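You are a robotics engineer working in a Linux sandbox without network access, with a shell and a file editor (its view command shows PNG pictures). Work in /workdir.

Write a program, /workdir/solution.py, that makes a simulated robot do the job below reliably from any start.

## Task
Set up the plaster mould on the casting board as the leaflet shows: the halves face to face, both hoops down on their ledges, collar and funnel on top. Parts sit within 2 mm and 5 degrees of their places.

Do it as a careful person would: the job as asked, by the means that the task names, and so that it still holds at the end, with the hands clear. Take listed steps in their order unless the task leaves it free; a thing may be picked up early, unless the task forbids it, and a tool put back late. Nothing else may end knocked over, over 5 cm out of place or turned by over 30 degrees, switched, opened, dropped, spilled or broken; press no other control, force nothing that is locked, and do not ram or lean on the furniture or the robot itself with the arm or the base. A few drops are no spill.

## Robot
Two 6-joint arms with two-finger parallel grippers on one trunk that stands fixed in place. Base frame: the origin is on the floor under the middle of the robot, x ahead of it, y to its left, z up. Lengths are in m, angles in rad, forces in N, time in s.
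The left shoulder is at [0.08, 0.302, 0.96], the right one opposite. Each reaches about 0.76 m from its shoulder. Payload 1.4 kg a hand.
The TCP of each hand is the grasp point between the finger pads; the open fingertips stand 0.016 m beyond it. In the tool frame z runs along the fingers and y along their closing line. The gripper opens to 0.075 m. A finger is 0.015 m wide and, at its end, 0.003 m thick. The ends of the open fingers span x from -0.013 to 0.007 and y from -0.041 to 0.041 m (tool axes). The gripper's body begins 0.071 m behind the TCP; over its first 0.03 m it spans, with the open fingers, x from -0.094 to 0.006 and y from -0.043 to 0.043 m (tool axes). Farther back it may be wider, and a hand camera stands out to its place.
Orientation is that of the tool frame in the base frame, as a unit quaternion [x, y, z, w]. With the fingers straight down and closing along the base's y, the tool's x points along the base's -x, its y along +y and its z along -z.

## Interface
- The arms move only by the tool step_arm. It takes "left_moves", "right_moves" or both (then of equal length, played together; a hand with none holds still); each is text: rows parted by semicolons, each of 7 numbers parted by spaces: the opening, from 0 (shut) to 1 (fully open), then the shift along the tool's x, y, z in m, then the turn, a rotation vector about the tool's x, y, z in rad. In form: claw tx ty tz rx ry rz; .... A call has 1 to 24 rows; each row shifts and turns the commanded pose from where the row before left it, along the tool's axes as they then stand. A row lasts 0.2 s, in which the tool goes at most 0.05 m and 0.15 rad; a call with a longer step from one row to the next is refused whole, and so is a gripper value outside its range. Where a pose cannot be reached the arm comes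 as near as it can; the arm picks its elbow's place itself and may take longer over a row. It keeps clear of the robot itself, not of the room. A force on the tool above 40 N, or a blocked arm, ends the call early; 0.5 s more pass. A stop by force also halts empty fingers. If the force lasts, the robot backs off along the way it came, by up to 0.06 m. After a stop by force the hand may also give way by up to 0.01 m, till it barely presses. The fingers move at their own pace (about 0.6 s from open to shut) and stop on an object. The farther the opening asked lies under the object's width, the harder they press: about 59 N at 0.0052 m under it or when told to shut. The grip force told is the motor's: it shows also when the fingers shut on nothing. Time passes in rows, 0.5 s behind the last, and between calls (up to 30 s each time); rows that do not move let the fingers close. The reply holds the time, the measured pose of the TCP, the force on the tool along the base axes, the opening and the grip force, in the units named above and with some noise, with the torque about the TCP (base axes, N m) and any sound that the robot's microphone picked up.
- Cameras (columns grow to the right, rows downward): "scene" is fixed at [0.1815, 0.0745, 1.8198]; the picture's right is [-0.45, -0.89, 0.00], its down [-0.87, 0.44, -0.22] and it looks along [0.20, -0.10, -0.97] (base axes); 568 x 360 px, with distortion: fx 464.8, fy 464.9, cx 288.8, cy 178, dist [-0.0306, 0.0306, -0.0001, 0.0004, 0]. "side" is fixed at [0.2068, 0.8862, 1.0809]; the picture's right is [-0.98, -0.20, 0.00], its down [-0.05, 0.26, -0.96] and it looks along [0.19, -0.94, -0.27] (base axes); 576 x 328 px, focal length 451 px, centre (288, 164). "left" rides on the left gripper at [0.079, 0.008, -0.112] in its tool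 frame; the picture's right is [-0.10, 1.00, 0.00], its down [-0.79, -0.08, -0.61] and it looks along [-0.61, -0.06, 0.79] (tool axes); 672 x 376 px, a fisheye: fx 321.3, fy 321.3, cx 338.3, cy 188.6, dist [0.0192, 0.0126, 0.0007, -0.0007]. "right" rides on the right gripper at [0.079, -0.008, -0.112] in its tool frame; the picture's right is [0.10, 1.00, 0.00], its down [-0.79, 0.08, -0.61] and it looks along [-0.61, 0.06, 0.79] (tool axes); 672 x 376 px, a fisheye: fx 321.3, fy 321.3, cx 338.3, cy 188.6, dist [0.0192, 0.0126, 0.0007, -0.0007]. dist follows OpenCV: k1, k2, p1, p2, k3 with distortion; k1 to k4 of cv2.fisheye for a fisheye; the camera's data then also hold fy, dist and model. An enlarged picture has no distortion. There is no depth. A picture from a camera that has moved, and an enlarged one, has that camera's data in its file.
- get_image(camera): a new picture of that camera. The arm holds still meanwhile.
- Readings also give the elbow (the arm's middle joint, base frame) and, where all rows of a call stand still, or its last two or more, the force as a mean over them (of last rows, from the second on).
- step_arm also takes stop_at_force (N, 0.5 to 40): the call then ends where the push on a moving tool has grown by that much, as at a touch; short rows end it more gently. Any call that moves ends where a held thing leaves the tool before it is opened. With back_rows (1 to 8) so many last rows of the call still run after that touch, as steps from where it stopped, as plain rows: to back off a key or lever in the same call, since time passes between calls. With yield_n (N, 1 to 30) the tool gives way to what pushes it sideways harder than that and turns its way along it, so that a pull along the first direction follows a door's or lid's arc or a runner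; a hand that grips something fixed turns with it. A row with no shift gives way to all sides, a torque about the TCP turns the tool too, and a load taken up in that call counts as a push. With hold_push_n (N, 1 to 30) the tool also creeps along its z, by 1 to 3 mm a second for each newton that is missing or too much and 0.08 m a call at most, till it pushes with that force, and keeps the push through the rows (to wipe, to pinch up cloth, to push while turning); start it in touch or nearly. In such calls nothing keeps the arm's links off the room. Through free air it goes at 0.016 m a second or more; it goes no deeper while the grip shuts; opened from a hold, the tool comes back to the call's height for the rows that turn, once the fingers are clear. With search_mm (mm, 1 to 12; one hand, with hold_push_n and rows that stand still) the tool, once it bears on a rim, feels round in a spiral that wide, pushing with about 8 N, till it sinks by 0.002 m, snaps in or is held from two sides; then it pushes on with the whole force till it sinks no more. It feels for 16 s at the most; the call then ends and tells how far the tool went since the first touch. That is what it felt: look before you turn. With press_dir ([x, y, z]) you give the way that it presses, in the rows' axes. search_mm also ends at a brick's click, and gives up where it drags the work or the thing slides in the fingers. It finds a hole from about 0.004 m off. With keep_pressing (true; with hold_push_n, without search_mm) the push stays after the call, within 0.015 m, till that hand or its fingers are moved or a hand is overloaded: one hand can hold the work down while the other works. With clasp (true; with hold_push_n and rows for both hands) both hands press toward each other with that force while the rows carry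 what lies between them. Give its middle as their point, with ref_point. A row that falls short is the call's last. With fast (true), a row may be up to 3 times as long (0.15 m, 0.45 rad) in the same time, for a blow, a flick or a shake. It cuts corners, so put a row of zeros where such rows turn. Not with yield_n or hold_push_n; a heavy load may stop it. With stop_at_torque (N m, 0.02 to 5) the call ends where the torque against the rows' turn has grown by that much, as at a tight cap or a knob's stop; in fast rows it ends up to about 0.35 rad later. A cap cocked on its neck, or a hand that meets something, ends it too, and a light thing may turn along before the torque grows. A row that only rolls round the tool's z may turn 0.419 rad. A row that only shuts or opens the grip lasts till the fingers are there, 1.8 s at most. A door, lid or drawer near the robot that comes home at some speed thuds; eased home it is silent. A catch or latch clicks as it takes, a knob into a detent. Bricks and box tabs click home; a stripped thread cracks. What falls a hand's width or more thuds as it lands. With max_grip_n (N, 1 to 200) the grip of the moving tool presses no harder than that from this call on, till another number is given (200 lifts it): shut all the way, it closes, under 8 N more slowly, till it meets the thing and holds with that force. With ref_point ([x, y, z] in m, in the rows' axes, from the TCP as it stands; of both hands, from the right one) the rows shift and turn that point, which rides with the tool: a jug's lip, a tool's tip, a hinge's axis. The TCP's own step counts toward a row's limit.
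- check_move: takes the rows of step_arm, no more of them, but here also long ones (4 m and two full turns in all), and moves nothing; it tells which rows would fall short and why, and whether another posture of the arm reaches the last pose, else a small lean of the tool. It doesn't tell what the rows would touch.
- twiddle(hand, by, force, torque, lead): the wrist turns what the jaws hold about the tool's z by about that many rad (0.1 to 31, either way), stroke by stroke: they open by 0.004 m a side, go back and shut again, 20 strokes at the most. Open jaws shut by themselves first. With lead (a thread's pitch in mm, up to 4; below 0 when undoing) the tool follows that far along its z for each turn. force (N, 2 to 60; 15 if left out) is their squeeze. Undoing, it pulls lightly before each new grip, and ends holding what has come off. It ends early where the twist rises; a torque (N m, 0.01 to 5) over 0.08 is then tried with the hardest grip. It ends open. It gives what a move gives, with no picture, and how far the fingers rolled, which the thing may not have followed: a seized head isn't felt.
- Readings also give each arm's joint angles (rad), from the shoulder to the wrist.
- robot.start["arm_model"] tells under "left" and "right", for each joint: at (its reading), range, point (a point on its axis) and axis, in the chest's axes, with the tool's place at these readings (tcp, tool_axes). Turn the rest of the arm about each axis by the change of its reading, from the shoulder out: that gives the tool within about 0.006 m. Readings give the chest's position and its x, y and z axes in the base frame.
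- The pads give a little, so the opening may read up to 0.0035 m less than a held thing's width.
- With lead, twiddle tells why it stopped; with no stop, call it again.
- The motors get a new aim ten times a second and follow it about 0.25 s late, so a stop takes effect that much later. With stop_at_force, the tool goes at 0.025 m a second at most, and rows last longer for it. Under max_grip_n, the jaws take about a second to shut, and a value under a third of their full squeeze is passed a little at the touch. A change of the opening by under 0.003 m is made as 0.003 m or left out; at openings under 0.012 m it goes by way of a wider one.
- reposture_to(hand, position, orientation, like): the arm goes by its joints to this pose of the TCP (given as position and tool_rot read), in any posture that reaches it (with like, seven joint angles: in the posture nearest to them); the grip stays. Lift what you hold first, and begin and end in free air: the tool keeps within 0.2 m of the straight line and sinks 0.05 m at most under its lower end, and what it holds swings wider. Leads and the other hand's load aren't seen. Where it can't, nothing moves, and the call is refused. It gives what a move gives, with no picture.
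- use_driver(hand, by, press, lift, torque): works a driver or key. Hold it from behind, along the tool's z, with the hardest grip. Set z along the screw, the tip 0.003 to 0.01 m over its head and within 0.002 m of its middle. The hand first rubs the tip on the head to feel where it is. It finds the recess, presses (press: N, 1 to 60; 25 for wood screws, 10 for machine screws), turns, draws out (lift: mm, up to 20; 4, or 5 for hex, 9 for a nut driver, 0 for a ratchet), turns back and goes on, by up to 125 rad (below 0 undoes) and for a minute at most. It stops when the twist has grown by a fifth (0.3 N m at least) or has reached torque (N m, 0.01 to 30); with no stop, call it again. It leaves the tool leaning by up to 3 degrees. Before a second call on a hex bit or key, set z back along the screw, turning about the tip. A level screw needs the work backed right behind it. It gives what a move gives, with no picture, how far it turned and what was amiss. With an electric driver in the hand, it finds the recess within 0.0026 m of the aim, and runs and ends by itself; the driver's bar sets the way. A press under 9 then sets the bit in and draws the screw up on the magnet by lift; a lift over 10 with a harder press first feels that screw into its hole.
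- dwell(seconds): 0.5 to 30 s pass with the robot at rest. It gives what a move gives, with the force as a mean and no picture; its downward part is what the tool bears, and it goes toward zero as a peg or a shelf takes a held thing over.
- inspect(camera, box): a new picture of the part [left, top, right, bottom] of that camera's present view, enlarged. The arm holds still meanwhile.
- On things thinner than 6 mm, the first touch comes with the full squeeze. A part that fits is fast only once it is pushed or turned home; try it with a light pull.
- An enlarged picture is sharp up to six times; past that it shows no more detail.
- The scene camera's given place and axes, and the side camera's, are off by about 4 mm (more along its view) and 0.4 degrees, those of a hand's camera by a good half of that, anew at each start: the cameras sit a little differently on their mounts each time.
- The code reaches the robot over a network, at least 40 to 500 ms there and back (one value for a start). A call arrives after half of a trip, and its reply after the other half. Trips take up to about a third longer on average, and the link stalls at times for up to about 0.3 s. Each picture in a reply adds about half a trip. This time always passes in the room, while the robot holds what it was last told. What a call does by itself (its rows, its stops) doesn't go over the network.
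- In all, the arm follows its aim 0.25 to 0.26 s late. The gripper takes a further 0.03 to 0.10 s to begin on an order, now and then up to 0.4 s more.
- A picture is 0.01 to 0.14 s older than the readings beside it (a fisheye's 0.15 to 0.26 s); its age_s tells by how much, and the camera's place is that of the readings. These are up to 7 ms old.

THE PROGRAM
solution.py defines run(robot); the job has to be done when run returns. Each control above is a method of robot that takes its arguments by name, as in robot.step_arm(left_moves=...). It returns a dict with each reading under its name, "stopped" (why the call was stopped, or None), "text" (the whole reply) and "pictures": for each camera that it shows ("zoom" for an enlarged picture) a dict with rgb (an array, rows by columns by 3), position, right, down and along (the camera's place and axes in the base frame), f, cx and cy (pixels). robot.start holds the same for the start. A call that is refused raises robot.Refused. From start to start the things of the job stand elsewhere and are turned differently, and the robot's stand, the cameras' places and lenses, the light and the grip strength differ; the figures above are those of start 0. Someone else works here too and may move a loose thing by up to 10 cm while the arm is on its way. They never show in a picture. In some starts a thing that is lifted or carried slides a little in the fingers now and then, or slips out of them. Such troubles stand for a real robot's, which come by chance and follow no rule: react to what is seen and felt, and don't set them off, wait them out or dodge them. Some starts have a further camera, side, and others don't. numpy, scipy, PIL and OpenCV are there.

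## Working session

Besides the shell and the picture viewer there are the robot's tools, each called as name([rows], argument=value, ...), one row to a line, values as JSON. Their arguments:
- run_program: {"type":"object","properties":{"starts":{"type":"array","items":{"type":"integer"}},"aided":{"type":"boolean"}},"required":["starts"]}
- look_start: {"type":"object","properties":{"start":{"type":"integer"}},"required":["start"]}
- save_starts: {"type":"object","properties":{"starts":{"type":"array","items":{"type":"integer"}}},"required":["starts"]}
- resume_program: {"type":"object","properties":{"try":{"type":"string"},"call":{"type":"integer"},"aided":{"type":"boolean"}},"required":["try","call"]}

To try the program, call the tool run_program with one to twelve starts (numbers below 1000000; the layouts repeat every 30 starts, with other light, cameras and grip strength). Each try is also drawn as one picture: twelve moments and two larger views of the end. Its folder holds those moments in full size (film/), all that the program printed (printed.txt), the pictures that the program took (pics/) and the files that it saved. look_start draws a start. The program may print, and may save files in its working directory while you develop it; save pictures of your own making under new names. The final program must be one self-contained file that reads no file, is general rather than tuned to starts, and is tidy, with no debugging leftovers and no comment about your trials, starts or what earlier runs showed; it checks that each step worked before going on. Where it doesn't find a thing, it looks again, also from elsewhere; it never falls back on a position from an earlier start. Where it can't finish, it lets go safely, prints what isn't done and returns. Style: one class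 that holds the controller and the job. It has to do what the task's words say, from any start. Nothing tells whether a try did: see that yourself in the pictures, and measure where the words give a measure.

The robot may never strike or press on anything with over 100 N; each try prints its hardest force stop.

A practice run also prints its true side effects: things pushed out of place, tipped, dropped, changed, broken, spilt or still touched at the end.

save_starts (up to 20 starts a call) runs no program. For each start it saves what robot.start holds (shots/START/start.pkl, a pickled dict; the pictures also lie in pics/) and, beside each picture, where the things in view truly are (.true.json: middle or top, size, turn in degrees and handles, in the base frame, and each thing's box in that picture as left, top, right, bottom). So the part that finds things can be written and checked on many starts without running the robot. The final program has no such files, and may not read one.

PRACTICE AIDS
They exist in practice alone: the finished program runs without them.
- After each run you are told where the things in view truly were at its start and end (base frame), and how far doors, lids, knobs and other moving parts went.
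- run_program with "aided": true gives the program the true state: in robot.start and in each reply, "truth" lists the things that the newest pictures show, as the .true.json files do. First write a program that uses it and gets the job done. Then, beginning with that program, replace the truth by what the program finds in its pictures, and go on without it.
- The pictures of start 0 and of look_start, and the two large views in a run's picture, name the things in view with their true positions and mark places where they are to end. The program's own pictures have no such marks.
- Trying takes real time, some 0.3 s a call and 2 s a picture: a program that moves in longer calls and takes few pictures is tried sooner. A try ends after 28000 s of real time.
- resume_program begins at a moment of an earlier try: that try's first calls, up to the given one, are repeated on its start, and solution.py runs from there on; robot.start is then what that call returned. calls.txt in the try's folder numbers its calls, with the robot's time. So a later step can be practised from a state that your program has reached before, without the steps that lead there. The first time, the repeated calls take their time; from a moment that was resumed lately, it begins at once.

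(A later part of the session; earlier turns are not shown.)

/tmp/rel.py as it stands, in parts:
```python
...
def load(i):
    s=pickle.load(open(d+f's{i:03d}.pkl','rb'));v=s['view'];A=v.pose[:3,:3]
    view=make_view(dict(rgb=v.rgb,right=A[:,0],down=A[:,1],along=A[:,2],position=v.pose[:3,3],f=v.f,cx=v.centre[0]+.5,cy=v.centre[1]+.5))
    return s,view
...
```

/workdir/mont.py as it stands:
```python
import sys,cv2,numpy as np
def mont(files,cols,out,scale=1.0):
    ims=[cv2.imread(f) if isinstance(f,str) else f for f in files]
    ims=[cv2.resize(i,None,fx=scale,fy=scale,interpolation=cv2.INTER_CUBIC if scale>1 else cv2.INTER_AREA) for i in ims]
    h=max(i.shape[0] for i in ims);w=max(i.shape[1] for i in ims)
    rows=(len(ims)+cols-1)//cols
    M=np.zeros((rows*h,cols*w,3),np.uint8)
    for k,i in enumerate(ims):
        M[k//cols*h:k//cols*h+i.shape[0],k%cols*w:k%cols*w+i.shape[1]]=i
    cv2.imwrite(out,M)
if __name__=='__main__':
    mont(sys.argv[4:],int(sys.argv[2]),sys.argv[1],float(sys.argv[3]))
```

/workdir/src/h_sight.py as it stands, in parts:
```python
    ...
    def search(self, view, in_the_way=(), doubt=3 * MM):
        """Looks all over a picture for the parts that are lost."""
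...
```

run_program(starts=[42,43,44,45,46,47,48,49,50,51,52,53])

```text
start 42: the program ran to its end; ended at 362 s after 252 calls; force stops 0; side effects: none; picture: runs/016_start42/film.png
truly, at the start (base frame, m): casting board middle [0.497, 0.104, 0.763], turned -68.0 degrees; plaster mould foot middle [0.427, 0.275, 0.763], turned 85.0 degrees; plaster mould half middle [0.45, -0.154, 0.793], turned -161.0 degrees; plaster mould half middle [0.616, -0.167, 0.793], turned -153.0 degrees; blue mould hoop middle [0.357, 0.123, 0.757], turned -99.0 degrees; red mould hoop middle [0.539, 0.322, 0.757], turned -129.0 degrees; plaster mould collar middle [0.47, -0.056, 0.76], turned -162.0 degrees; yellow funnel middle [0.363, -0.053, 0.781], turned -102.0 degrees; funnel holder middle [0.363, -0.053, 0.76], turned -102.0 degrees
truly, at the end (base frame, m): casting board middle [0.497, 0.104, 0.763], turned -68.0 degrees; plaster mould foot middle [0.497, 0.104, 0.783], turned 112.0 degrees; plaster mould half middle [0.506, 0.081, 0.833], turned -67.0 degrees; plaster mould half middle [0.488, 0.125, 0.833], turned 113.0 degrees; blue mould hoop middle [0.497, 0.104, 0.815], turned -67.0 degrees; red mould hoop middle [0.497, 0.104, 0.849], turned 113.0 degrees; plaster mould collar middle [0.497, 0.103, 0.88], turned 112.0 degrees; yellow funnel middle [0.496, 0.103, 0.9], turned -71.0 degrees
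The mould is set up.

start 43: the program ran to its end; ended at 601 s after 409 calls; force stops 0; side effects: none; picture: runs/016_start43/film.png
truly, at the start (base frame, m): casting board middle [0.563, 0.16, 0.763], turned 91.0 degrees; plaster mould foot middle [0.381, 0.31, 0.763], turned 77.0 degrees; plaster mould half middle [0.52, -0.068, 0.793], turned -150.0 degrees; plaster mould half middle [0.624, -0.059, 0.793], turned -91.0 degrees; blue mould hoop middle [0.483, 0.32, 0.757], turned -93.0 degrees; red mould hoop middle [0.615, 0.308, 0.757], turned -79.0 degrees; plaster mould collar middle [0.417, 0.177, 0.76], turned -167.0 degrees; yellow funnel middle [0.404, 0.013, 0.781], turned -68.0 degrees; funnel holder middle [0.404, 0.013, 0.76], turned -68.0 degrees
truly, at the end (base frame, m): casting board middle [0.563, 0.16, 0.763], turned 91.0 degrees; plaster mould foot middle [0.562, 0.16, 0.783], turned 91.0 degrees; plaster mould half middle [0.563, 0.136, 0.833], turned -88.0 degrees; plaster mould half middle [0.561, 0.184, 0.833], turned 92.0 degrees; blue mould hoop middle [0.562, 0.16, 0.815], turned 92.0 degrees; red mould hoop middle [0.562, 0.16, 0.849], turned -88.0 degrees; plaster mould collar middle [0.561, 0.16, 0.88], turned 92.0 degrees; yellow funnel middle [0.561, 0.16, 0.9], turned -32.0 degrees
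Trouble: the foot isn't where it was.
Trouble: the foot caught on its way down.
Trouble: the blue caught on its way down.
Trouble: the blue caught on its way down.
Trouble: the red isn't where it was.
The mould is set up.

start 44: the program ran to its end; ended at 419 s after 304 calls; force stops 0; side effects: none; picture: runs/016_start44/film.png
truly, at the start (base frame, m): casting board middle [0.453, 0.025, 0.763], turned 29.0 degrees; plaster mould foot middle [0.375, 0.205, 0.763], turned -37.0 degrees; plaster mould half middle [0.476, -0.141, 0.793], turned 36.0 degrees; plaster mould half middle [0.576, -0.248, 0.793], turned 135.0 degrees; blue mould hoop middle [0.294, 0.036, 0.757], turned -107.0 degrees; red mould hoop middle [0.516, 0.198, 0.757], turned -121.0 degrees; plaster mould collar middle [0.398, -0.202, 0.76], turned 91.0 degrees; yellow funnel middle [0.301, -0.205, 0.781], turned -92.0 degrees; funnel holder middle [0.301, -0.205, 0.76], turned -92.0 degrees
truly, at the end (base frame, m): casting board middle [0.453, 0.025, 0.763], turned 29.0 degrees; plaster mould foot middle [0.454, 0.026, 0.783], turned 29.0 degrees; plaster mould half middle [0.475, 0.037, 0.833], turned 29.0 degrees; plaster mould half middle [0.432, 0.014, 0.833], turned -151.0 degrees; blue mould hoop middle [0.454, 0.026, 0.815], turned -151.0 degrees; red mould hoop middle [0.454, 0.025, 0.849], turned -151.0 degrees; plaster mould collar middle [0.453, 0.026, 0.88], turned 29.0 degrees; yellow funnel middle [0.453, 0.026, 0.9], turned 24.0 degrees; funnel holder middle [0.3, -0.205, 0.76], turned -92.0 degrees
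Trouble: the foot caught on its way down.
The mould is set up.

start 45: the program ran to its end; ended at 416 s after 280 calls; force stops 0; side effects: none; picture: runs/016_start45/film.png
truly, at the start (base frame, m): casting board middle [0.469, -0.075, 0.763], turned -159.0 degrees; plaster mould foot middle [0.337, 0.194, 0.763], turned 75.0 degrees; plaster mould half middle [0.381, -0.32, 0.793], turned -84.0 degrees; plaster mould half middle [0.319, 0.038, 0.793], turned -156.0 degrees; blue mould hoop middle [0.522, 0.079, 0.757], turned -128.0 degrees; red mould hoop middle [0.474, 0.227, 0.757], turned -57.0 degrees; plaster mould collar middle [0.474, -0.213, 0.76], turned 152.0 degrees; yellow funnel middle [0.321, -0.151, 0.781], turned -54.0 degrees; funnel holder middle [0.321, -0.151, 0.76], turned -54.0 degrees; plaster mould leaflet middle [0.702, 0.039, 0.883], turned -89.0 degrees
truly, at the end (base frame, m): casting board middle [0.469, -0.075, 0.763], turned -159.0 degrees; plaster mould foot middle [0.469, -0.075, 0.783], turned -159.0 degrees; plaster mould half middle [0.491, -0.066, 0.833], turned 21.0 degrees; plaster mould half middle [0.446, -0.083, 0.833], turned -159.0 degrees; blue mould hoop middle [0.468, -0.075, 0.815], turned -159.0 degrees; red mould hoop middle [0.469, -0.075, 0.849], turned 21.0 degrees; plaster mould collar middle [0.469, -0.075, 0.88], turned -159.0 degrees; yellow funnel middle [0.468, -0.075, 0.9], turned 38.0 degrees
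Trouble: the funnel caught on its way down.
The mould is set up.

start 46: the program ran to its end; ended at 309 s after 211 calls; force stops 0; side effects: none; picture: runs/016_start46/film.png
truly, at the start (base frame, m): casting board middle [0.467, 0.018, 0.763], turned 177.0 degrees; plaster mould foot middle [0.348, 0.187, 0.763], turned 44.0 degrees; plaster mould half middle [0.369, -0.268, 0.793], turned -104.0 degrees; plaster mould half middle [0.571, -0.25, 0.793], turned -156.0 degrees; blue mould hoop middle [0.483, 0.205, 0.757], turned -87.0 degrees; red mould hoop middle [0.595, 0.179, 0.757], turned 4.0 degrees; plaster mould collar middle [0.46, -0.249, 0.76], turned -109.0 degrees; yellow funnel middle [0.435, -0.111, 0.781], turned -66.0 degrees; funnel holder middle [0.435, -0.111, 0.76], turned -66.0 degrees
truly, at the end (base frame, m): casting board middle [0.467, 0.018, 0.763], turned 177.0 degrees; plaster mould foot middle [0.466, 0.017, 0.783], turned -3.0 degrees; plaster mould half middle [0.422, 0.02, 0.837], turned 177.0 degrees; plaster mould half middle [0.403, 0.147, 0.793], turned 15.0 degrees; blue mould hoop middle [0.483, 0.205, 0.757], turned -87.0 degrees; red mould hoop middle [0.595, 0.179, 0.757], turned 4.0 degrees; plaster mould collar middle [0.46, -0.249, 0.76], turned -109.0 degrees; yellow funnel middle [0.435, -0.111, 0.781], turned -66.0 degrees
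Trouble: the half caught on its way down.
Trouble: the half caught on its way down.
Trouble: the half caught on its way down.
Trouble: the left arm can't reach the board.
Trouble: the left arm can't reach the board.
Trouble: the left arm can't reach the board.
Trouble: the left arm can't reach the board.
Trouble: the left arm can't reach the board.
Trouble: the left arm can't reach the board.
Trouble: the left arm can't reach the board.
Trouble: the left arm can't reach the board.
Trouble: the left arm can't reach the board.
Trouble: the left arm can't reach the board.
Trouble: the left arm can't reach the board.
Trouble: the left arm can't reach the board.
Not set up: half, blue, red, collar, funnel.

start 47: the program ran to its end; ended at 342 s after 231 calls; force stops 0; side effects: none; picture: runs/016_start47/film.png
truly, at the start (base frame, m): casting board middle [0.375, 0.048, 0.763], turned -109.0 degrees; plaster mould foot middle [0.277, 0.257, 0.763], turned -97.0 degrees; plaster mould half middle [0.482, -0.092, 0.793], turned -167.0 degrees; plaster mould half middle [0.381, -0.172, 0.793], turned -81.0 degrees; blue mould hoop middle [0.367, 0.229, 0.757], turned -86.0 degrees; red mould hoop middle [0.482, 0.314, 0.757], turned -164.0 degrees; plaster mould collar middle [0.25, -0.009, 0.76], turned -88.0 degrees; yellow funnel middle [0.277, -0.12, 0.781], turned -78.0 degrees; funnel holder middle [0.277, -0.12, 0.76], turned -78.0 degrees; plaster mould leaflet middle [0.704, 0.061, 0.883], turned -75.0 degrees
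truly, at the end (base frame, m): casting board middle [0.375, 0.048, 0.763], turned -109.0 degrees; plaster mould foot middle [0.374, 0.048, 0.783], turned 71.0 degrees; plaster mould half middle [0.382, 0.071, 0.833], turned 72.0 degrees; plaster mould half middle [0.367, 0.025, 0.833], turned -108.0 degrees; blue mould hoop middle [0.375, 0.048, 0.815], turned -109.0 degrees; red mould hoop middle [0.375, 0.048, 0.849], turned 72.0 degrees; plaster mould collar middle [0.375, 0.048, 0.88], turned -108.0 degrees; yellow funnel middle [0.375, 0.048, 0.9], turned -48.0 degrees; brass thumb nut middle [0.52, 0.567, 0.757], turned 90.0 degrees
The mould is set up.

start 48: the program ran to its end; ended at 688 s after 435 calls; force stops 0; side effects: none; picture: runs/016_start48/film.png
truly, at the start (base frame, m): casting board middle [0.606, 0.14, 0.763], turned -70.0 degrees; plaster mould foot middle [0.517, 0.457, 0.763], turned -73.0 degrees; plaster mould half middle [0.468, 0.094, 0.793], turned -179.0 degrees; plaster mould half middle [0.566, -0.004, 0.793], turned -19.0 degrees; blue mould hoop middle [0.583, 0.331, 0.757], turned -93.0 degrees; red mould hoop middle [0.425, 0.239, 0.757], turned 99.0 degrees; plaster mould collar middle [0.476, -0.127, 0.76], turned 131.0 degrees; yellow funnel middle [0.418, 0.001, 0.781], turned -64.0 degrees; funnel holder middle [0.418, 0.001, 0.76], turned -64.0 degrees
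truly, at the end (base frame, m): casting board middle [0.606, 0.14, 0.763], turned -70.0 degrees; plaster mould foot middle [0.605, 0.141, 0.783], turned 110.0 degrees; plaster mould half middle [0.512, 0.229, 0.785], turned 18.0 degrees; plaster mould half middle [0.404, 0.473, 0.793], turned 91.0 degrees; blue mould hoop middle [0.583, 0.331, 0.757], turned -93.0 degrees; red mould hoop middle [0.425, 0.239, 0.757], turned 99.0 degrees; plaster mould collar middle [0.476, -0.127, 0.76], turned 131.0 degrees; yellow funnel middle [0.418, 0.001, 0.781], turned -64.0 degrees
Trouble: the board isn't where it was.
Trouble: the left arm can't reach that far.
Trouble: the left arm can't reach that far.
Trouble: the board isn't where it was.
Trouble: the left arm can't reach that far.
Trouble: the left arm can't reach that far.
Trouble: the left arm can't reach that far.
Trouble: the left arm can't reach that far.
Trouble: the left arm can't reach that far.
Trouble: the board isn't where it was.
Trouble: the board isn't where it was.
Trouble: the left arm can't reach the board.
Trouble: the left arm can't reach the board.
Trouble: the left arm can't reach the board.
Trouble: the left arm can't reach the board.
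Not set up: half, blue, red, collar, funnel.

start 49: the program ran to its end; ended at 932 s after 491 calls; force stops 0; side effects: none; picture: runs/016_start49/film.png
truly, at the start (base frame, m): casting board middle [0.383, 0.034, 0.763], turned -180.0 degrees; plaster mould foot middle [0.302, 0.183, 0.763], turned 150.0 degrees; plaster mould half middle [0.642, -0.262, 0.793], turned 55.0 degrees; plaster mould half middle [0.553, -0.179, 0.793], turned -167.0 degrees; blue mould hoop middle [0.445, 0.233, 0.757], turned 168.0 degrees; red mould hoop middle [0.571, 0.175, 0.757], turned 61.0 degrees; plaster mould collar middle [0.429, -0.212, 0.76], turned -104.0 degrees; yellow funnel middle [0.322, -0.133, 0.781], turned -106.0 degrees; funnel holder middle [0.322, -0.133, 0.76], turned -106.0 degrees
truly, at the end (base frame, m): casting board middle [0.381, 0.033, 0.763], turned 179.0 degrees; plaster mould foot middle [0.38, 0.033, 0.783], turned 179.0 degrees; plaster mould half middle [0.404, 0.033, 0.833], turned 0.0 degrees; plaster mould half middle [0.185, 0.029, 0.089], turned 166.0 degrees; blue mould hoop middle [0.445, 0.233, 0.757], turned 168.0 degrees; red mould hoop middle [0.571, 0.175, 0.757], turned 61.0 degrees; plaster mould collar middle [0.429, -0.212, 0.76], turned -104.0 degrees; yellow funnel middle [0.322, -0.133, 0.781], turned -106.0 degrees
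Trouble: the half caught on its way down.
Trouble: the half isn't where it was.
Trouble: the half can't be found.
Trouble: the half can't be found.
Trouble: the half can't be found.
Trouble: the half can't be found.
Trouble: the half can't be found.
Trouble: the half can't be found.
Trouble: the half can't be found.
Trouble: the half can't be found.
Trouble: the half can't be found.
Trouble: the half can't be found.
Trouble: the half can't be found.
Trouble: the half can't be found.
Trouble: the half can't be found.
Not set up: half, blue, red, collar, funnel.

start 50: the program ran to its end; ended at 728 s after 411 calls; force stops 0; side effects: none; picture: runs/016_start50/film.png
truly, at the start (base frame, m): casting board middle [0.467, 0.125, 0.763], turned -93.0 degrees; plaster mould foot middle [0.324, 0.368, 0.763], turned 89.0 degrees; plaster mould half middle [0.404, -0.13, 0.793], turned -88.0 degrees; plaster mould half middle [0.435, -0.01, 0.793], turned -139.0 degrees; blue mould hoop middle [0.553, 0.311, 0.757], turned 45.0 degrees; red mould hoop middle [0.338, 0.187, 0.757], turned -118.0 degrees; plaster mould collar middle [0.559, -0.03, 0.76], turned -153.0 degrees; yellow funnel middle [0.299, -0.013, 0.781], turned -101.0 degrees; funnel holder middle [0.299, -0.013, 0.76], turned -101.0 degrees; plaster mould leaflet middle [0.74, 0.09, 0.883], turned -87.0 degrees
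truly, at the end (base frame, m): casting board middle [0.467, 0.128, 0.763], turned -93.0 degrees; plaster mould foot middle [0.466, 0.128, 0.783], turned -93.0 degrees; plaster mould half middle [0.465, 0.104, 0.833], turned -93.0 degrees; plaster mould half middle [0.467, 0.258, 0.771], turned -101.0 degrees; blue mould hoop middle [0.553, 0.311, 0.757], turned 45.0 degrees; red mould hoop middle [0.338, 0.187, 0.757], turned -118.0 degrees; plaster mould collar middle [0.559, -0.03, 0.76], turned -153.0 degrees; yellow funnel middle [0.299, -0.013, 0.781], turned -101.0 degrees
Trouble: the board isn't where it was.
Trouble: the half isn't where it was.
Trouble: the half can't be found.
Trouble: the half can't be found.
Trouble: the half can't be found.
Trouble: the half can't be found.
Trouble: the half can't be found.
Trouble: the half can't be found.
Trouble: the half can't be found.
Trouble: the half can't be found.
Trouble: the half can't be found.
Trouble: the half can't be found.
Trouble: the half can't be found.
Trouble: the half can't be found.
Trouble: the half can't be found.
Not set up: half, blue, red, collar, funnel.

start 51: the program ran to its end; ended at 722 s after 414 calls; force stops 0; side effects: none; picture: runs/016_start51/film.png
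truly, at the start (base frame, m): casting board middle [0.494, 0.065, 0.763], turned -80.0 degrees; plaster mould foot middle [0.339, 0.32, 0.763], turned 70.0 degrees; plaster mould half middle [0.533, -0.172, 0.793], turned -38.0 degrees; plaster mould half middle [0.353, 0.056, 0.793], turned -125.0 degrees; blue mould hoop middle [0.494, 0.366, 0.757], turned 99.0 degrees; red mould hoop middle [0.528, 0.246, 0.757], turned -81.0 degrees; plaster mould collar middle [0.447, -0.083, 0.76], turned 78.0 degrees; yellow funnel middle [0.357, -0.088, 0.781], turned -110.0 degrees; funnel holder middle [0.357, -0.088, 0.76], turned -110.0 degrees
truly, at the end (base frame, m): casting board middle [0.495, 0.062, 0.763], turned -80.0 degrees; plaster mould foot middle [0.495, 0.061, 0.783], turned -80.0 degrees; plaster mould half middle [0.499, 0.037, 0.833], turned -80.0 degrees; plaster mould half middle [0.468, 0.238, 0.771], turned -74.0 degrees; blue mould hoop middle [0.494, 0.366, 0.757], turned 99.0 degrees; red mould hoop middle [0.529, 0.247, 0.757], turned -81.0 degrees; plaster mould collar middle [0.447, -0.083, 0.76], turned 78.0 degrees; yellow funnel middle [0.357, -0.088, 0.781], turned -110.0 degrees
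Trouble: the foot isn't where it was.
Trouble: the board isn't where it was.
Trouble: the board isn't where it was.
Trouble: the half isn't where it was.
Trouble: the half can't be found.
Trouble: the half can't be found.
Trouble: the half can't be found.
Trouble: the half can't be found.
Trouble: the half can't be found.
Trouble: the half can't be found.
Trouble: the half can't be found.
Trouble: the half can't be found.
Trouble: the half can't be found.
Trouble: the half can't be found.
Trouble: the half can't be found.
Not set up: half, blue, red, collar, funnel.

start 52: the program ran to its end; ended at 252 s after 163 calls; force stops 0; side effects: none; picture: runs/016_start52/film.png
truly, at the start (base frame, m): casting board middle [0.651, 0.073, 0.763], turned 5.0 degrees; plaster mould foot middle [0.475, 0.128, 0.763], turned -176.0 degrees; plaster mould half middle [0.464, 0.041, 0.793], turned -155.0 degrees; plaster mould half middle [0.623, -0.109, 0.793], turned -64.0 degrees; blue mould hoop middle [0.494, 0.296, 0.757], turned 156.0 degrees; red mould hoop middle [0.691, 0.268, 0.757], turned -142.0 degrees; plaster mould collar middle [0.524, -0.161, 0.76], turned 21.0 degrees; yellow funnel middle [0.484, -0.063, 0.781], turned -75.0 degrees; funnel holder middle [0.484, -0.063, 0.76], turned -75.0 degrees
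truly, at the end (base frame, m): casting board middle [0.651, 0.073, 0.763], turned 5.0 degrees; plaster mould foot middle [0.651, 0.073, 0.783], turned 4.0 degrees; plaster mould half middle [0.627, 0.071, 0.833], turned -176.0 degrees; plaster mould half middle [0.509, 0.047, 0.793], turned 0.0 degrees; blue mould hoop middle [0.494, 0.296, 0.757], turned 156.0 degrees; red mould hoop middle [0.691, 0.268, 0.757], turned -142.0 degrees; plaster mould collar middle [0.524, -0.161, 0.76], turned 21.0 degrees; yellow funnel middle [0.484, -0.063, 0.781], turned -75.0 degrees
Trouble: the left arm can't reach the board.
Trouble: the left arm can't reach the board.
Trouble: the left arm can't reach the board.
Trouble: the left arm can't reach the board.
Trouble: the left arm can't reach the board.
Trouble: the left arm can't reach the board.
Trouble: the left arm can't reach the board.
Trouble: the left arm can't reach the board.
Trouble: the left arm can't reach the board.
Trouble: the left arm can't reach the board.
Trouble: the left arm can't reach the board.
Trouble: the left arm can't reach the board.
Trouble: the left arm can't reach the board.
Trouble: the left arm can't reach the board.
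Trouble: the left arm can't reach the board.
Not set up: half, blue, red, collar, funnel.

start 53: the program ran to its end; ended at 431 s after 272 calls; force stops 0; side effects: none; picture: runs/016_start53/film.png
truly, at the start (base frame, m): casting board middle [0.425, -0.027, 0.763], turned -98.0 degrees; plaster mould foot middle [0.312, 0.147, 0.763], turned -109.0 degrees; plaster mould half middle [0.299, -0.004, 0.793], turned -159.0 degrees; plaster mould half middle [0.48, -0.206, 0.793], turned -156.0 degrees; blue mould hoop middle [0.412, 0.13, 0.757], turned -76.0 degrees; red mould hoop middle [0.513, 0.161, 0.757], turned -102.0 degrees; plaster mould collar middle [0.377, -0.262, 0.76], turned 82.0 degrees; yellow funnel middle [0.295, -0.161, 0.781], turned -89.0 degrees; funnel holder middle [0.295, -0.161, 0.76], turned -89.0 degrees; brass thumb nut middle [0.57, 0.517, 0.757], turned 90.0 degrees; plaster mould leaflet middle [0.701, -0.056, 0.883], turned -92.0 degrees; brass thumb nut middle [0.63, 0.517, 0.757], turned 90.0 degrees
truly, at the end (base frame, m): casting board middle [0.425, -0.027, 0.763], turned -98.0 degrees; plaster mould foot middle [0.425, -0.027, 0.783], turned -98.0 degrees; plaster mould half middle [0.422, -0.051, 0.833], turned -97.0 degrees; plaster mould half middle [0.427, -0.003, 0.833], turned 83.0 degrees; blue mould hoop middle [0.425, -0.026, 0.815], turned -97.0 degrees; red mould hoop middle [0.425, -0.027, 0.849], turned -97.0 degrees; plaster mould collar middle [0.424, -0.027, 0.88], turned 83.0 degrees; yellow funnel middle [0.424, -0.027, 0.9], turned -169.0 degrees
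Trouble: the foot caught on its way down.
Trouble: the red isn't where it was.
The mould is set up.
```

```bash
cd /workdir; cat > lg.sh <<'EOF'
#!/bin/bash
# lg.sh run pattern nth before after
f=runs/$1/log.txt; n=$(grep -n -E "$2" $f | sed -n "${3:-1}p" | cut -d: -f1); a=$((n-${4:-10})); [ $a -lt 1 ] && a=1
sed -n "$a,$((n+${5:-3}))p" $f | sed -E 's/ +/ /g; s/\[ /[/g; s/ \]/]/g' | cut -c1-${W:-210}
EOF
chmod +x lg.sh; echo 50; ./lg.sh 016_start50 TROUBLE 1 9 12; echo; echo 51;  ./lg.sh 016_start51 TROUBLE 2 9 4
```

```text
50
[140.0] look#31 1.6s tool [0.03 -3.07 0.06 -0.4 -0.14 -0.26] doubt 0.5 board:159/0.98 half*:100/0.97 half:57/0.14 red:48/0.92 collar:82/0.96 funnel:40/0.77 slid [22.86 -0.12 -5.61 0.05 20.09 0.06]
[145.2] settle 14.0 -> 4.0 in 3 [-0.94 -3.88 -1.09 -0.61 0.22 0.]
[145.2] identify half 12/0.00 from first guess [10.82 -0.02 1.57 -0.01 -10. -0.02]
[145.2] look#32 2.8s tool [-0.48 -0.43 -0.1 0.13 0.05 0.01] doubt 0.5 board:108/0.95 half:214/0.99 collar:103/0.96 funnel:40/0.84 slid [-10.53 0. 2.96 -0. -10. 0.]
[150.0] settle 9.6 -> 3.8 in 3 [0.52 3.75 1.34 0.26 -0.1 0.06]
[152.7] lower 10->2 (0.4 5.4 -2.5) (0.1 7.6 -1.4) [1.34 -0.05 0.21] j3 1.34
[152.7] look#33 1.3s tool [-0.26 -1.17 0.2 -0.2 0.02 -0.06] doubt 0.5 board:99/0.97 half*:40/0.81 half:195/0.98 red:27/0.90 collar:91/0.96 funnel:38/0.85 slid [0.16 0.07 2.14 0.12 -0.13 0.08]
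[156.3] settle 10.2 -> 7.2 in 3 [1.41 6.98 -0.14 1.35 -0.33 0.39]
[156.3] look#34 1.2s tool [0.45 -0.07 0.33 -0.05 -0.1 0.03] doubt 0.6 board:152/0.25 half*:39/0.86 half:107/0.18 red:27/0.03 collar:90/0.97 funnel:46/0.67 slid [0.02 -0. 0.08 -0.04 0.12 0.01]
[156.3] TROUBLE the board isn't where it was
[156.3] ^^^ widths [0.0456, 0.0749] tool [[0.465, 0.102, 0.865], [0.234, -0.513, 1.072]]
[166.7] adopt board [0.467, 0.128] 87
[166.7] adopt blue [0.553, 0.312] 45
[166.7] adopt red [0.338, 0.187] 61
[166.7] adopt collar [0.56, -0.031] 27
[166.7] adopt funnel [0.299, -0.015] 4
[166.7] SURVEY 37 easel (array([0.65, 0.08]), -87) clutter [[0.46, 0.29]]
[166.7] board 0.467 0.128 87; holder 0.299 -0.015 4; foot 0.466 0.128 -93; half 0.230 0.518 52; half 0.468 0.152 87; blue 0.553 0.312 45; red 0.338 0.187 61; collar 0.560 -0.031 27; funnel 0.299 -0.015 4
[166.7] PLACE half 0
[175.3] look#38 1.7s tool [-0. -0.08 0.16 -0.02 -0.01 0.01] doubt 1.7 board:62/0.74 half*:104/0.86 half:47/0.37 red:63/0.95 collar:90/0.97 funnel:59/0.73 slid [9.04 -0.13 -4.52 0.37 6.65 0.07]
[179.9] look#39 1.5s tool [-0. 0.26 -0.14 0.04 0.02 0.01] doubt 0.8 board:139/0.98 half*:81/0.83 half:59/0.18 red:33/0.92 collar:101/0.97 funnel:40/0.74 slid [0.01 0.09 -0.19 -0.13 0.63 -0.06]
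[182.7] settle 13.3 -> 3.5 in 2 [-1.85 -2.91 -0.28 -0.68 0.4 -0.22]

51
[151.4] identify half 12/0.00 from first guess [23.62 0.21 0.53 0.18 -20. -0.01]
[151.4] look#38 1.0s tool [0.63 0.1 -0.45 0.02 -0.11 0.07] doubt 0.9 half:65/0.93 funnel:17/0.55 slid [-14.1 0.08 19.02 0. -20. -0.]
[155.0] settle 24.1 -> 6.3 in 2 [-1.2 6.06 -1.64 1.01 0.31 0.38]
[161.5] lower 40->10 (-0.8 2.4 -0.6) (-1.6 0.8 -2.8) (1.7 -2.4 0.7) (1.6 -1.9 1.4) (0.7 -2.6 1.3) [-0.21 -0.26 -0.13] j3 1.10
[161.5] identify half 16/0.84 from first guess [-21.68 -0.34 8.24 -0.12 19.64 0.08]
[161.5] look#39 2.1s tool [0.2 -0.33 1.07 -0.08 -0.09 0.] doubt 0.7 board:62/0.95 half*:16/0.84 half:57/0.15 collar:34/0.92 funnel:31/0.88 slid [13.44 -0.13 -18.9 -0.09 19.63 -0.02]
[166.7] settle 27.8 -> 7.8 in 3 [-2.04 7.27 -4.17 0.25 1.21 0.53]
[166.7] identify half 10/0.00 from first guess [23.31 0.18 0.48 0.15 -20. 0.01]
[166.7] look#40 1.7s tool [0. 0. 0. 0. 0. 0.] doubt 1.5 half:55/0.04 slid [-14.28 0. 18.43 -0. -20. 0.]
[166.7] TROUBLE the board isn't where it was
[166.7] ^^^ widths [0.0459, 0.0751] tool [[0.507, 0.028, 0.876], [0.222, -0.514, 1.073]]
[178.0] adopt board [0.501, 0.061] 100
[178.0] adopt funnel [0.365, -0.087] 4
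[178.0] adopt collar [0.452, -0.083] 78
```

```bash
cd /workdir && ./lg.sh 016_start50 "PLACE half" 2 3 8; python3 mont.py /tmp/a.png 3 0.75 runs/016_start50/o029.jpg runs/016_start50/o030.jpg runs/016_start50/o031.jpg runs/016_start50/o032.jpg runs/016_start51/o038.jpg runs/016_start51/o039.jpg
```

```text
[117.7] settle 0.9 -> 0.9 in 0 [-0.2 -0.34 1.98 -0.16 -0.08 0.04]
[122.6] look#28 1.1s tool [-0. 0. 0. -0. 0. 0.01] doubt 1.4 half*:88/0.96 slid [-0.2 -0.12 -0.09 0.01 -0.43 -0.17]
[122.6] picked width 45.6 force 35.0 in-hand off [-2.36 -0.12 -2.77 0.01 -0.62 -0.17]
[122.6] PLACE half 0
[126.0] look#29 1.0s tool [-0.31 -0.19 0.14 -0.01 0.01 0.06] doubt 0.5 board:118/0.97 half*:85/0.97 half:100/0.97 collar:127/0.97 funnel:38/0.78 slid [-0.05 0.01 0.06 -0.07 0.1 -0.02]
[128.7] settle 4.7 -> 2.6 in 2 [-2.36 1.03 0.51 0.03 0.57 -0.11]
[134.7] lower 40->10 (0.6 0.9 2.6) (-0.3 -0.0 -0.8) (-0.3 0.5 -0.4) (0.6 0.5 -0.3) (-0.6 -1.0 -0.8) [-0.02 0.01 -0.1] j3 1.42
[134.7] identify half 20/0.87 from first guess [22.69 -0.05 3.88 -0.11 -19.62 -0.08]
[134.7] look#30 1.8s tool [-0.02 0.09 0.08 0.04 -0.01 0.01] doubt 0.5 board:112/0.97 half*:20/0.87 half:214/0.99 collar:106/0.97 funnel:35/0.84 slid [-22.35 0.03 5.48 0.07 -19.61 0.05]
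[140.0] settle 25.6 -> 13.6 in 3 [-1.6 13.41 -1.07 2.46 0.16 0.38]
[140.0] identify half 100/0.97 from first guess [-23.2 -0.06 4.06 0.01 20.11 -0.04]
[140.0] look#31 1.6s tool [0.03 -3.07 0.06 -0.4 -0.14 -0.26] doubt 0.5 board:159/0.98 half*:100/0.97 half:57/0.14 red:48/0.92 collar:82/0.96 funnel:40/0.77 slid [22.86 -0.12 -5.61 0.05 20.09 0.06]
```

View /tmp/a.png

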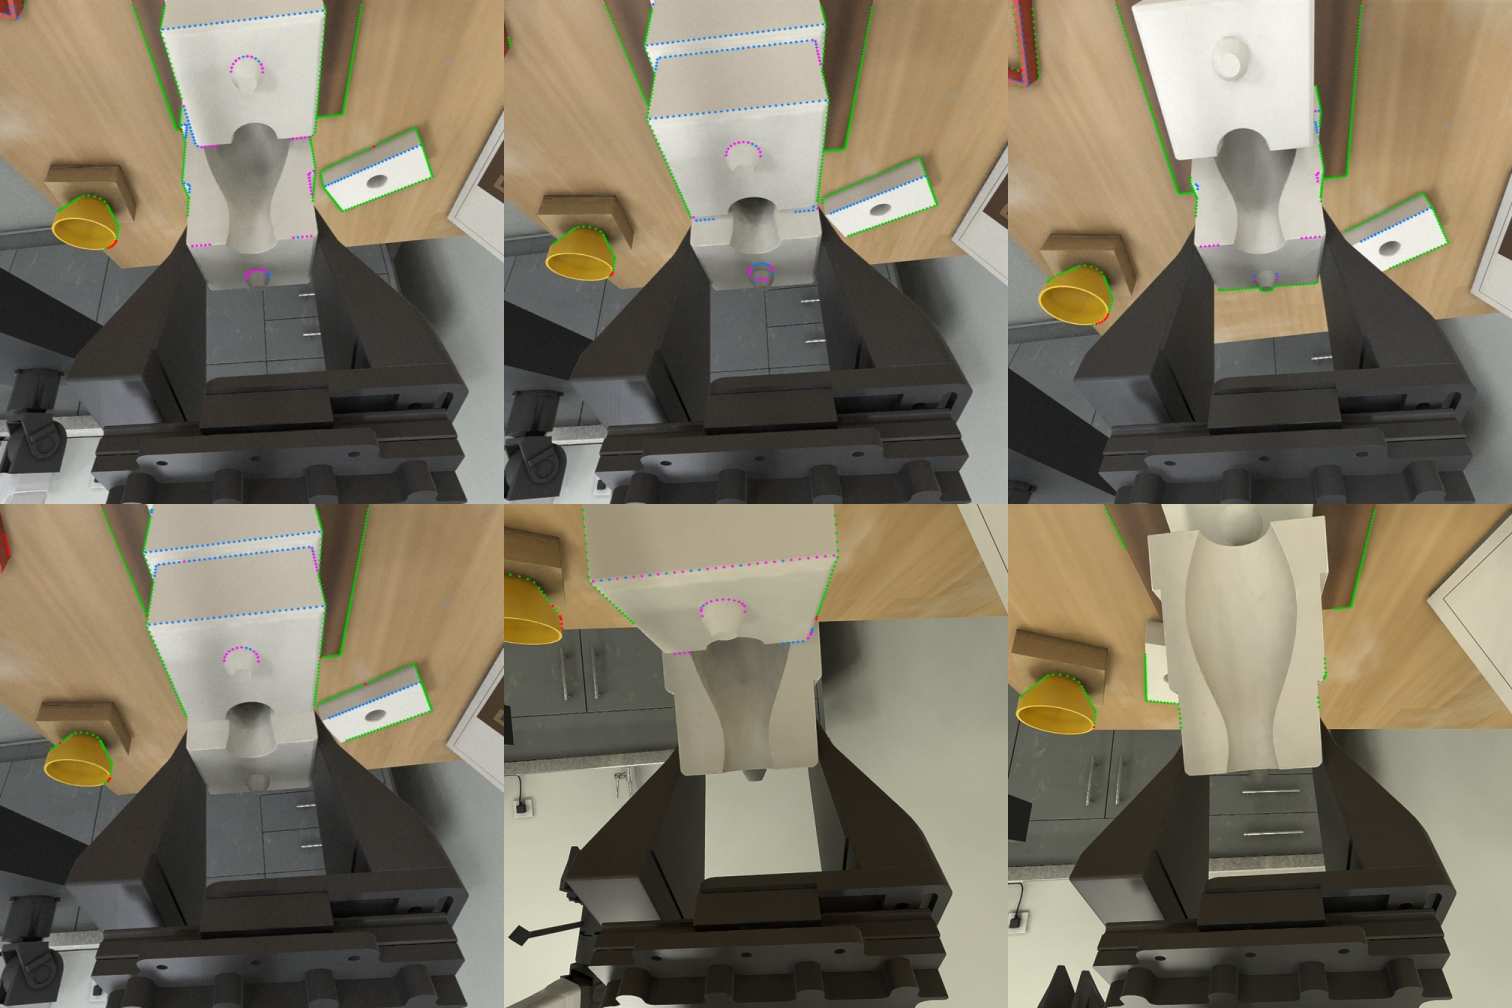

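```bash
cd /workdir && export W=190; for r in 43:1 43:5 51:1 53:2; do echo == $r; ./lg.sh 016_start${r%:*} TROUBLE ${r#*:} 1 11 | grep -E "look#|adopt|TROUBLE" | head -4; done; echo; for s in 42 43 44 45 46 47 48 49 50 51 52 53; do python3 - $s <<'EOF'
import sys,re
s=sys.argv[1];out=[]
for l in open(f'runs/016_start{s}/log.txt'):
    m=re.search(r'look#(\d+).* (\w+)\*:(\d+)/([\d.]+).*slid \[(.*)\]',l)
    if m:
        v=list(map(float,m[5].split()))
        if max(abs(v[0]),abs(v[2]),abs(v[4]))>1.5: out.append(f'#{m[1]} {m[2]} {m[3]}/{m[4]} ({v[0]:.0f},{v[2]:.0f},{v[4]:.0f}°)')
print(s,'; '.join(out[:7]))
EOF
done
```

```text
== 43:1
[26.4] look#9 1.7s tool [0.09 -0.21 -0.67 0.1 0.34 0.04] doubt 5.0 foot:224/0.01 blue:363/0.99 collar:25/0.89
[26.4] TROUBLE the foot isn't where it was
[35.6] adopt funnel [0.405, 0.013] 9
[35.6] adopt board [0.564, 0.161] 91
== 43:5
[390.3] look#73 1.7s tool [0. -0.01 0.01 -0. 0. 0.01] doubt 1.7 board:37/0.00 red:355/0.06
[390.3] TROUBLE the red isn't where it was
[400.4] adopt funnel [0.405, 0.013] 11
[400.4] adopt board [0.564, 0.161] 91
== 51:1
[23.2] look#9 1.6s tool [-0.59 -0.16 -0.53 0.02 0.1 -0.03] doubt 5.2 foot:228/0.00 blue:145/0.98
[23.2] TROUBLE the foot isn't where it was
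[32.1] adopt board [0.499, 0.064] 100
[32.1] adopt collar [0.453, -0.083] 78
== 53:2
[292.8] adopt red [0.44, 0.126] 76
[292.8] TROUBLE the red isn't where it was
[300.5] look#55 1.4s tool [-0.15 -0.04 -0.22 -0.03 0.06 0.01] doubt 0.7 board:156/0.94 foot:19/0.82 half:18/0.81 blue:66/0.96 red:512/0.99
[302.8] look#56 1.3s tool [0.01 0.06 -0.05 -0. 0. 0.] doubt 0.6 board:115/0.94 foot:18/0.52 red:501/0.99

42 
43 #107 funnel 94/0.73 (-3,4,-3°)
44 #15 foot 230/0.99 (1,6,-2°); #83 funnel 70/0.78 (-1,3,0°)
45 #37 half 87/0.97 (0,3,-1°)
46 #52 half 18/0.81 (1,3,0°); #53 half 179/0.98 (10,-6,10°)
47 
48 #20 foot 196/0.91 (3,2,4°); #30 half 211/0.92 (2,1,0°); #38 half 213/0.97 (4,2,1°); #55 half 22/0.72 (-6,6,-11°); #56 half 107/0.96 (6,-6,10°); #63 half 128/0.97 (7,-6,6°); #68 half 109/0.97 (3,5,-3°)
49 #15 foot 226/0.99 (-0,5,-3°); #39 half 113/0.97 (27,-15,27°); #52 half 126/0.98 (15,-4,13°)
50 #21 half 186/0.96 (-0,7,-0°); #30 half 20/0.87 (-22,5,-20°); #31 half 100/0.97 (23,-6,20°); #33 half 40/0.81 (0,2,-0°); #38 half 104/0.86 (9,-5,7°); #47 half 125/0.98 (2,5,2°)
51 #39 half 16/0.84 (13,-19,20°); #45 half 76/0.96 (15,-20,20°); #50 half 142/0.92 (-2,6,-3°); #64 half 112/0.93 (5,10,1°)
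52 
53 #39 half 135/0.92 (3,4,1°)
```

```bash
cd /workdir && export W=170; echo 46; ./lg.sh 016_start46 TROUBLE 1 12 1; echo 48;  ./lg.sh 016_start48 TROUBLE 1 5 0;  ./lg.sh 016_start48 TROUBLE 2 3 1; echo 52; ./lg.sh 016_start52 TROUBLE 1 4 1; grep PLAN runs/016_start52/log.txt | cut -c1-150; echo 49;  ./lg.sh 016_start49 TROUBLE 1 9 1;
```

```text
46
[107.8] lower 40->10 (0.9 -0.1 -2.6) (1.4 1.2 3.9) (0.9 0.6 1.4) (1.0 0.1 -1.6) (0.5 0.1 -1.8) [-0. -0.09 0.11] j3 0.80
[107.8] look#24 1.5s tool [-0.51 -0.16 -0.21 -0.02 0. 0.01] doubt 0.5 board:277/0.97 foot:78/0.96 half*:279/0.99 blue:105/0.97 red:259/0.95 funnel:66/0.88 slid [-0.1 0.01
[111.7] settle 1.2 -> 2.8 in 3 [-2.13 -1.47 -2.86 0.04 0.25 0.]
[111.7] look#25 1.4s tool [-0.27 -0.04 0.06 0.01 0. 0.03] doubt 0.5 board:276/0.96 foot:83/0.97 half*:291/0.99 blue:105/0.97 red:259/0.97 funnel:59/0.89 slid [-0.03 0.01 
[115.6] settle 2.6 -> 3.7 in 3 [-2.6 -2.27 -3.42 0.07 0.21 0.16]
[115.6] look#26 1.6s tool [-0.2 -0.33 -0.39 -0.06 0.04 -0.01] doubt 0.5 board:275/0.97 foot:85/0.97 half*:283/0.99 blue:106/0.97 red:259/0.98 funnel:58/0.85 slid [-0.08 0
[119.7] settle 3.3 -> 4.3 in 3 [-3.37 -2.3 -2.88 0.4 0.15 0.18]
[122.6] lower 10->2 (-3.7 -2.1 -2.7) (-4.4 -2.8 -4.5) [-0.59 1.03 0.08] j3 0.82
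[122.6] look#27 1.2s tool [0.43 0.19 0.95 0.08 -0.13 -0.] doubt 0.5 board:300/0.95 foot:91/0.97 half*:279/0.99 blue:103/0.97 red:259/0.98 funnel:52/0.87 slid [0.08 0. -0.
[126.1] settle 6.3 -> 6.0 in 3 [-4.56 -3.02 -5.64 -0.61 1.01 -0.02]
[126.1] look#28 1.0s tool [0.13 -0.02 -0.05 0.01 -0.02 -0.04] doubt 0.4 board:300/0.96 foot:91/0.97 half*:281/0.99 blue:104/0.97 red:259/0.98 funnel:52/0.89 slid [-0. 0. 
[129.6] settle 6.1 -> 5.5 in 3 [-4.21 -2.71 -5.2 -0.51 0.91 0.03]
[129.6] TROUBLE the half caught on its way down
[129.6] ^^^ widths [0.0747, 0.0458] tool [[0.235, 0.518, 1.069], [0.444, 0.023, 0.869]]
48
[130.8] PLACE half 1
[138.1] look#30 1.0s tool [3.83 0.79 6.76 -0.25 -1.3 0.06] doubt 0.9 board:101/0.74 foot:51/0.94 half:114/0.96 half*:211/0.92 collar:67/0.96 slid [1.75 -0.03 1.13 -0.08 0
[141.2] settle 8.9 -> 0.4 in 2 [0.38 -0.04 -0.05 -0.06 0.11 0.04]
[147.6] lower 40->10 (1.3 -0.1 -4.2) (-1.4 0.3 -6.3) (2.1 -0.1 4.9) (1.0 -0.1 2.9) (-0.1 0.9 -2.8) [0.17 -0. -0.06] j3 0.73
[147.6] look#31 1.0s tool [-0. 0. 0. -0. 0. 0.] doubt 1.3 board:206/0.02 foot:43/0.07 half:43/0.01 half*:190/0.93 collar:36/0.08 slid [0.04 -0.03 0.43 -0.02 -0.04 -0.01]
[147.6] TROUBLE the board isn't where it was
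[249.5] PLACE half 0
[253.8] identify half 22/0.72 from first guess [8.22 0.3 1.74 -0.13 -10.67 -0.15]
[253.8] look#55 1.3s tool [-0.5 0.1 -1.61 0.06 0.21 0.02] doubt 0.9 half*:22/0.72 half:79/0.90 collar:50/0.94 slid [-6.29 0.25 5.56 0.26 -10.67 -0.02]
[253.8] TROUBLE the left arm can't reach that far
[253.8] ^^^ widths [0.0458, 0.075] tool [[0.615, 0.109, 0.904], [0.213, -0.509, 1.074]]
52
[203.0] settle 0.4 -> 0.4 in 0 [-0.09 0.37 0.46 -0.01 0.06 -0.02]
[208.7] look#43 0.9s tool [-0.34 0.35 -1.04 0.11 0.1 0.] doubt 0.7 board:118/0.96 half*:102/0.96 collar:75/0.96 funnel:26/0.83 slid [-0.34 0.02 0.32 -0.01 -0.62 -0.1]
[208.7] picked width 45.8 force 32.2 in-hand off [-0.16 0.02 -0.15 -0. -0.52 -0.1]
[208.7] PLACE half 0
[208.7] TROUBLE the left arm can't reach the board
[208.7] ^^^ widths [0.0458, 0.075] tool [[0.572, -0.049, 0.845], [0.216, -0.512, 1.075]]
[   7.2] PLAN foot left cost 18.7 lean -0 width 58 grip [20.  0. 22.] spot (array([0.48, 0.17]), 90) 4.1s
[  63.0] PLAN foot left cost 6.4 lean 48 width 58 grip [-14.05  -0.    19.35] spot None 0.3s
[ 118.8] PLAN half left cost 7.4 lean 42 width 46 grip [12.35 -0.   71.95] spot None 0.4s
[ 158.9] PLAN half left cost 24.2 lean 60 width 46 grip [-19.93   0.    70.  ] spot (array([ 0.57, -0.05]), -30) 0.4s
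[ 192.2] PLAN half left cost 6.3 lean 54 width 46 grip [ 0.53  0.   70.7 ] spot None 0.0s
49
[178.1] settle 5.6 -> 5.3 in 3 [-4.83 -2.02 -1.4 -0.46 0.9 0.28]
[178.1] look#36 1.6s tool [0.49 -0.72 -0.02 -0.09 -0.03 -0.05] doubt 0.5 board:66/0.96 half:151/0.97 blue:50/0.94 red:255/0.96 slid [0. 0. 0. 0. 0. 0.]
[182.9] settle 5.5 -> 4.1 in 3 [-3.52 -1.38 -3.73 -0.25 0.48 0.17]
[186.2] lower 10->2 (-5.5 -2.5 -3.5) (-6.8 -2.6 -4.5) [-0.73 0.95 0.32] j3 1.46
[186.2] look#37 1.1s tool [0.34 -0.41 0.16 -0.04 -0.05 -0.06] doubt 0.6 board:68/0.94 half:184/0.98 blue:50/0.94 red:243/0.96 slid [0. 0. 0. 0. 0. 0.]
[190.9] settle 8.2 -> 6.8 in 3 [-6.65 -0.86 -2.56 -0.36 1.12 0.36]
[190.9] identify half 8/0.00 from first guess [22.69 -0.02 1.56 -0.02 -20. 0.05]
[190.9] look#38 1.6s tool [0.49 -0.17 0.26 0.01 -0.11 -0.07] doubt 0.6 board:71/0.95 half:183/0.98 blue:45/0.88 red:187/0.95 slid [-20.09 0. 10.65 -0. -20. -0.]
[197.7] settle 33.5 -> 23.2 in 3 [-22.99 -1.45 -1.11 -0.21 4.27 0.25]
[197.7] TROUBLE the half caught on its way down
[197.7] ^^^ widths [0.0745, 0.0457] tool [[0.219, 0.513, 1.067], [0.422, 0.037, 0.866]]
```

```bash
cd /workdir && export OMP_NUM_THREADS=1 && cat > t_lags.py <<'EOF'
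import sys,pickle,numpy as np
from solution import *
np.set_printoptions(suppress=True,precision=1,linewidth=200,floatmode='fixed')
lags=pickle.load(open('runs/'+sys.argv[1]+'/lags.pkl','rb'));a,b=map(float,sys.argv[2:4]);first=True
for l in lags:
    if a<=l['t']<=b:
        if first: print('joints',l['read'].round(2).tolist(),'drag',l['drag']);first=False
        print(f"{l['t']:.1f} want",(l['path'][-1]-l['start'])*1e3,'got',(l['now']-l['start'])*1e3,'aim-read',(l['aim']-l['read'])*1e3)
EOF
python3 t_lags.py 016_start46 106 120; python3 t_lags.py 016_start48 143 148;  python3 t_lags.py 016_start49 168 180; python3 mont.py /tmp/a.png 3 0.7 runs/016_start46/o026.jpg runs/016_start48/o030.jpg runs/016_start48/o031.jpg runs/016_start49/o033.jpg runs/016_start49/o034.jpg runs/016_start49/o036.jpg
```

```text
joints [0.68, 0.96, 0.79, 1.22, 1.75, 0.67] drag [1.1 1.0 0.9 0.8 1.0 1.0]
106.4 want [  0.5  -2.0  22.5 -23.6   1.6   0.9] got [  0.9  -9.9  30.8 -25.3  -0.2  -0.0] aim-read [  4.0 -21.3  -2.1  -4.3   6.7   6.1]
107.8 want [ -0.3   6.0  18.9 -23.7   1.7   1.1] got [ -0.4   6.7  10.3 -14.1   1.1   3.3] aim-read [  1.5   5.8   7.3 -10.9   5.8   4.0]
109.4 want [ 0.0  3.9  0.0 -5.6  0.0 -5.8] got [  0.0  15.4 -12.9  -1.7   1.1  -5.4] aim-read [-0.0 -0.6  8.7 -8.2 -1.1 -5.4]
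110.4 want [ 0.0 -4.7  0.0  5.7  0.0  3.2] got [ -0.1   2.0 -24.8  25.1   0.5   3.1] aim-read [  0.6 -28.8  19.5  -5.3  -0.5   5.3]
111.7 want [0.0 5.1 0.0 0.0 0.0 4.3] got [ 0.1  3.5 -5.1 -3.9  0.7 -0.0] aim-read [-0.4  6.8 -0.2  5.2 -0.7  7.9]
113.3 want [0.0 5.7 0.0 4.8 0.0 2.0] got [  0.2  11.4 -16.8  10.7   0.5   1.6] aim-read [-0.7  2.7 11.5  2.1 -0.5  5.9]
114.3 want [0.0 0.0 0.0 7.2 0.0 0.0] got [-0.0 -1.5  0.8 -3.3 -0.2 -1.4] aim-read [ 0.1 -7.1 -6.5 12.1  0.3  2.3]
115.6 want [0.0 4.1 0.0 8.5 0.0 2.2] got [  0.1   4.8 -13.5  10.3   0.2   3.4] aim-read [-0.3  5.1  8.8  4.7 -0.2  5.0]
117.2 want [0.0 5.7 0.0 6.7 0.0 0.0] got [-0.1  4.8 -7.5  5.8  1.5 -0.1] aim-read [ 0.5  6.0  2.3  6.2 -1.5  0.2]
118.5 want [1.1 4.9 0.0 6.0 0.0 0.0] got [  0.7  16.2 -32.8  20.7   1.2   0.4] aim-read [ 4.1 -1.2 27.6 -3.2 -1.2 -0.4]
119.7 want [1.0 5.6 0.0 7.5 0.0 0.0] got [ 0.1 -1.0  3.2 -4.8 -0.1 -0.1] aim-read [ 4.4  8.8 -9.5 13.0  0.2  0.1]
joints [0.1, 1.05, 0.66, 1.13, 0.92, -1.02] drag [1.6 0.8 0.6 0.6 1.6 1.3]
143.9 want [ -0.5  -2.0  45.2 -43.8  -1.3   0.1] got [  0.1 -19.2  56.1 -50.4  -0.6   0.1] aim-read [  0.5 -14.0  -6.7   0.1  -8.0  -0.2]
145.5 want [ -0.5  12.1  22.7 -21.9  -0.7   0.1] got [ -0.2  19.9  24.7 -21.0  -0.4   0.7] aim-read [-5.6 -2.4 -2.2 -4.0 -8.0 -1.3]
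146.5 want [ -0.3 -11.1  28.2 -27.8  -0.2  -0.6] got [  0.2 -11.4  39.1 -34.5   0.6  -2.0] aim-read [ -1.7 -21.8  -7.6   0.6  -0.9  -6.1]
147.6 want [ -0.5  -1.5  16.4 -18.7  -0.8   1.4] got [  0.1  -1.8   7.2 -11.4  -3.0   4.6] aim-read [ -0.4 -21.8   4.4  -7.9  -6.6   4.8]
joints [0.91, 0.54, 1.64, 0.41, 2.13, 0.78] drag [1.3 1.0 1.0 1.0 1.5 1.1]
168.4 want [  3.3   5.6  18.8 -15.9  -0.2   3.5] got [  4.9   3.6  24.4 -22.8   0.1   1.4] aim-read [ 3.4  7.5 -0.1 -2.7 -0.0  7.0]
171.0 want [ -52.0   81.0 -198.9  238.3 -143.7   14.5] got [ -53.0   76.4 -195.1  220.8 -131.9    8.7] aim-read [ -3.7   9.8 -16.8  16.7 -14.7   9.6]
172.3 want [  1.0   4.6  -3.8  17.4 -11.9   5.8] got [  0.3   5.7 -10.8  11.2  -1.2   1.8] aim-read [  4.5   6.9 -10.7  10.8 -14.4   8.8]
173.6 want [  0.7  -1.1   7.0   6.3 -10.7   4.0] got [ 0.0 -8.0 13.5 -9.6 -1.0  4.0] aim-read [  4.6 -20.9  -1.2  17.8 -14.3   6.9]
175.6 want [  2.1   6.0  -5.7  18.4 -10.7   1.3] got [  0.1   4.2 -10.8  10.4  -1.9   1.9] aim-read [  5.5   7.8 -10.4  13.2 -14.3   6.5]
176.8 want [ 2.0  1.8  5.1  8.0 -8.8 -0.7] got [ 0.6  1.2  5.3 -8.6 -2.2 -3.1] aim-read [  5.3   7.2   1.4  19.6 -13.0  -5.3]
178.1 want [ 1.4  0.5 -0.2 16.6 -6.6  2.4] got [ 0.1  0.1 -0.1  1.1  1.0  3.6] aim-read [  5.4   7.2  -5.5  19.4 -13.9   5.8]
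180.0 want [ 2.5  0.5 -0.4 15.2 -8.9 -0.4] got [ 0.5  0.7 -0.8  1.3  0.4 -0.4] aim-read [  5.9   7.0  -4.5  18.8 -14.9   0.7]
```

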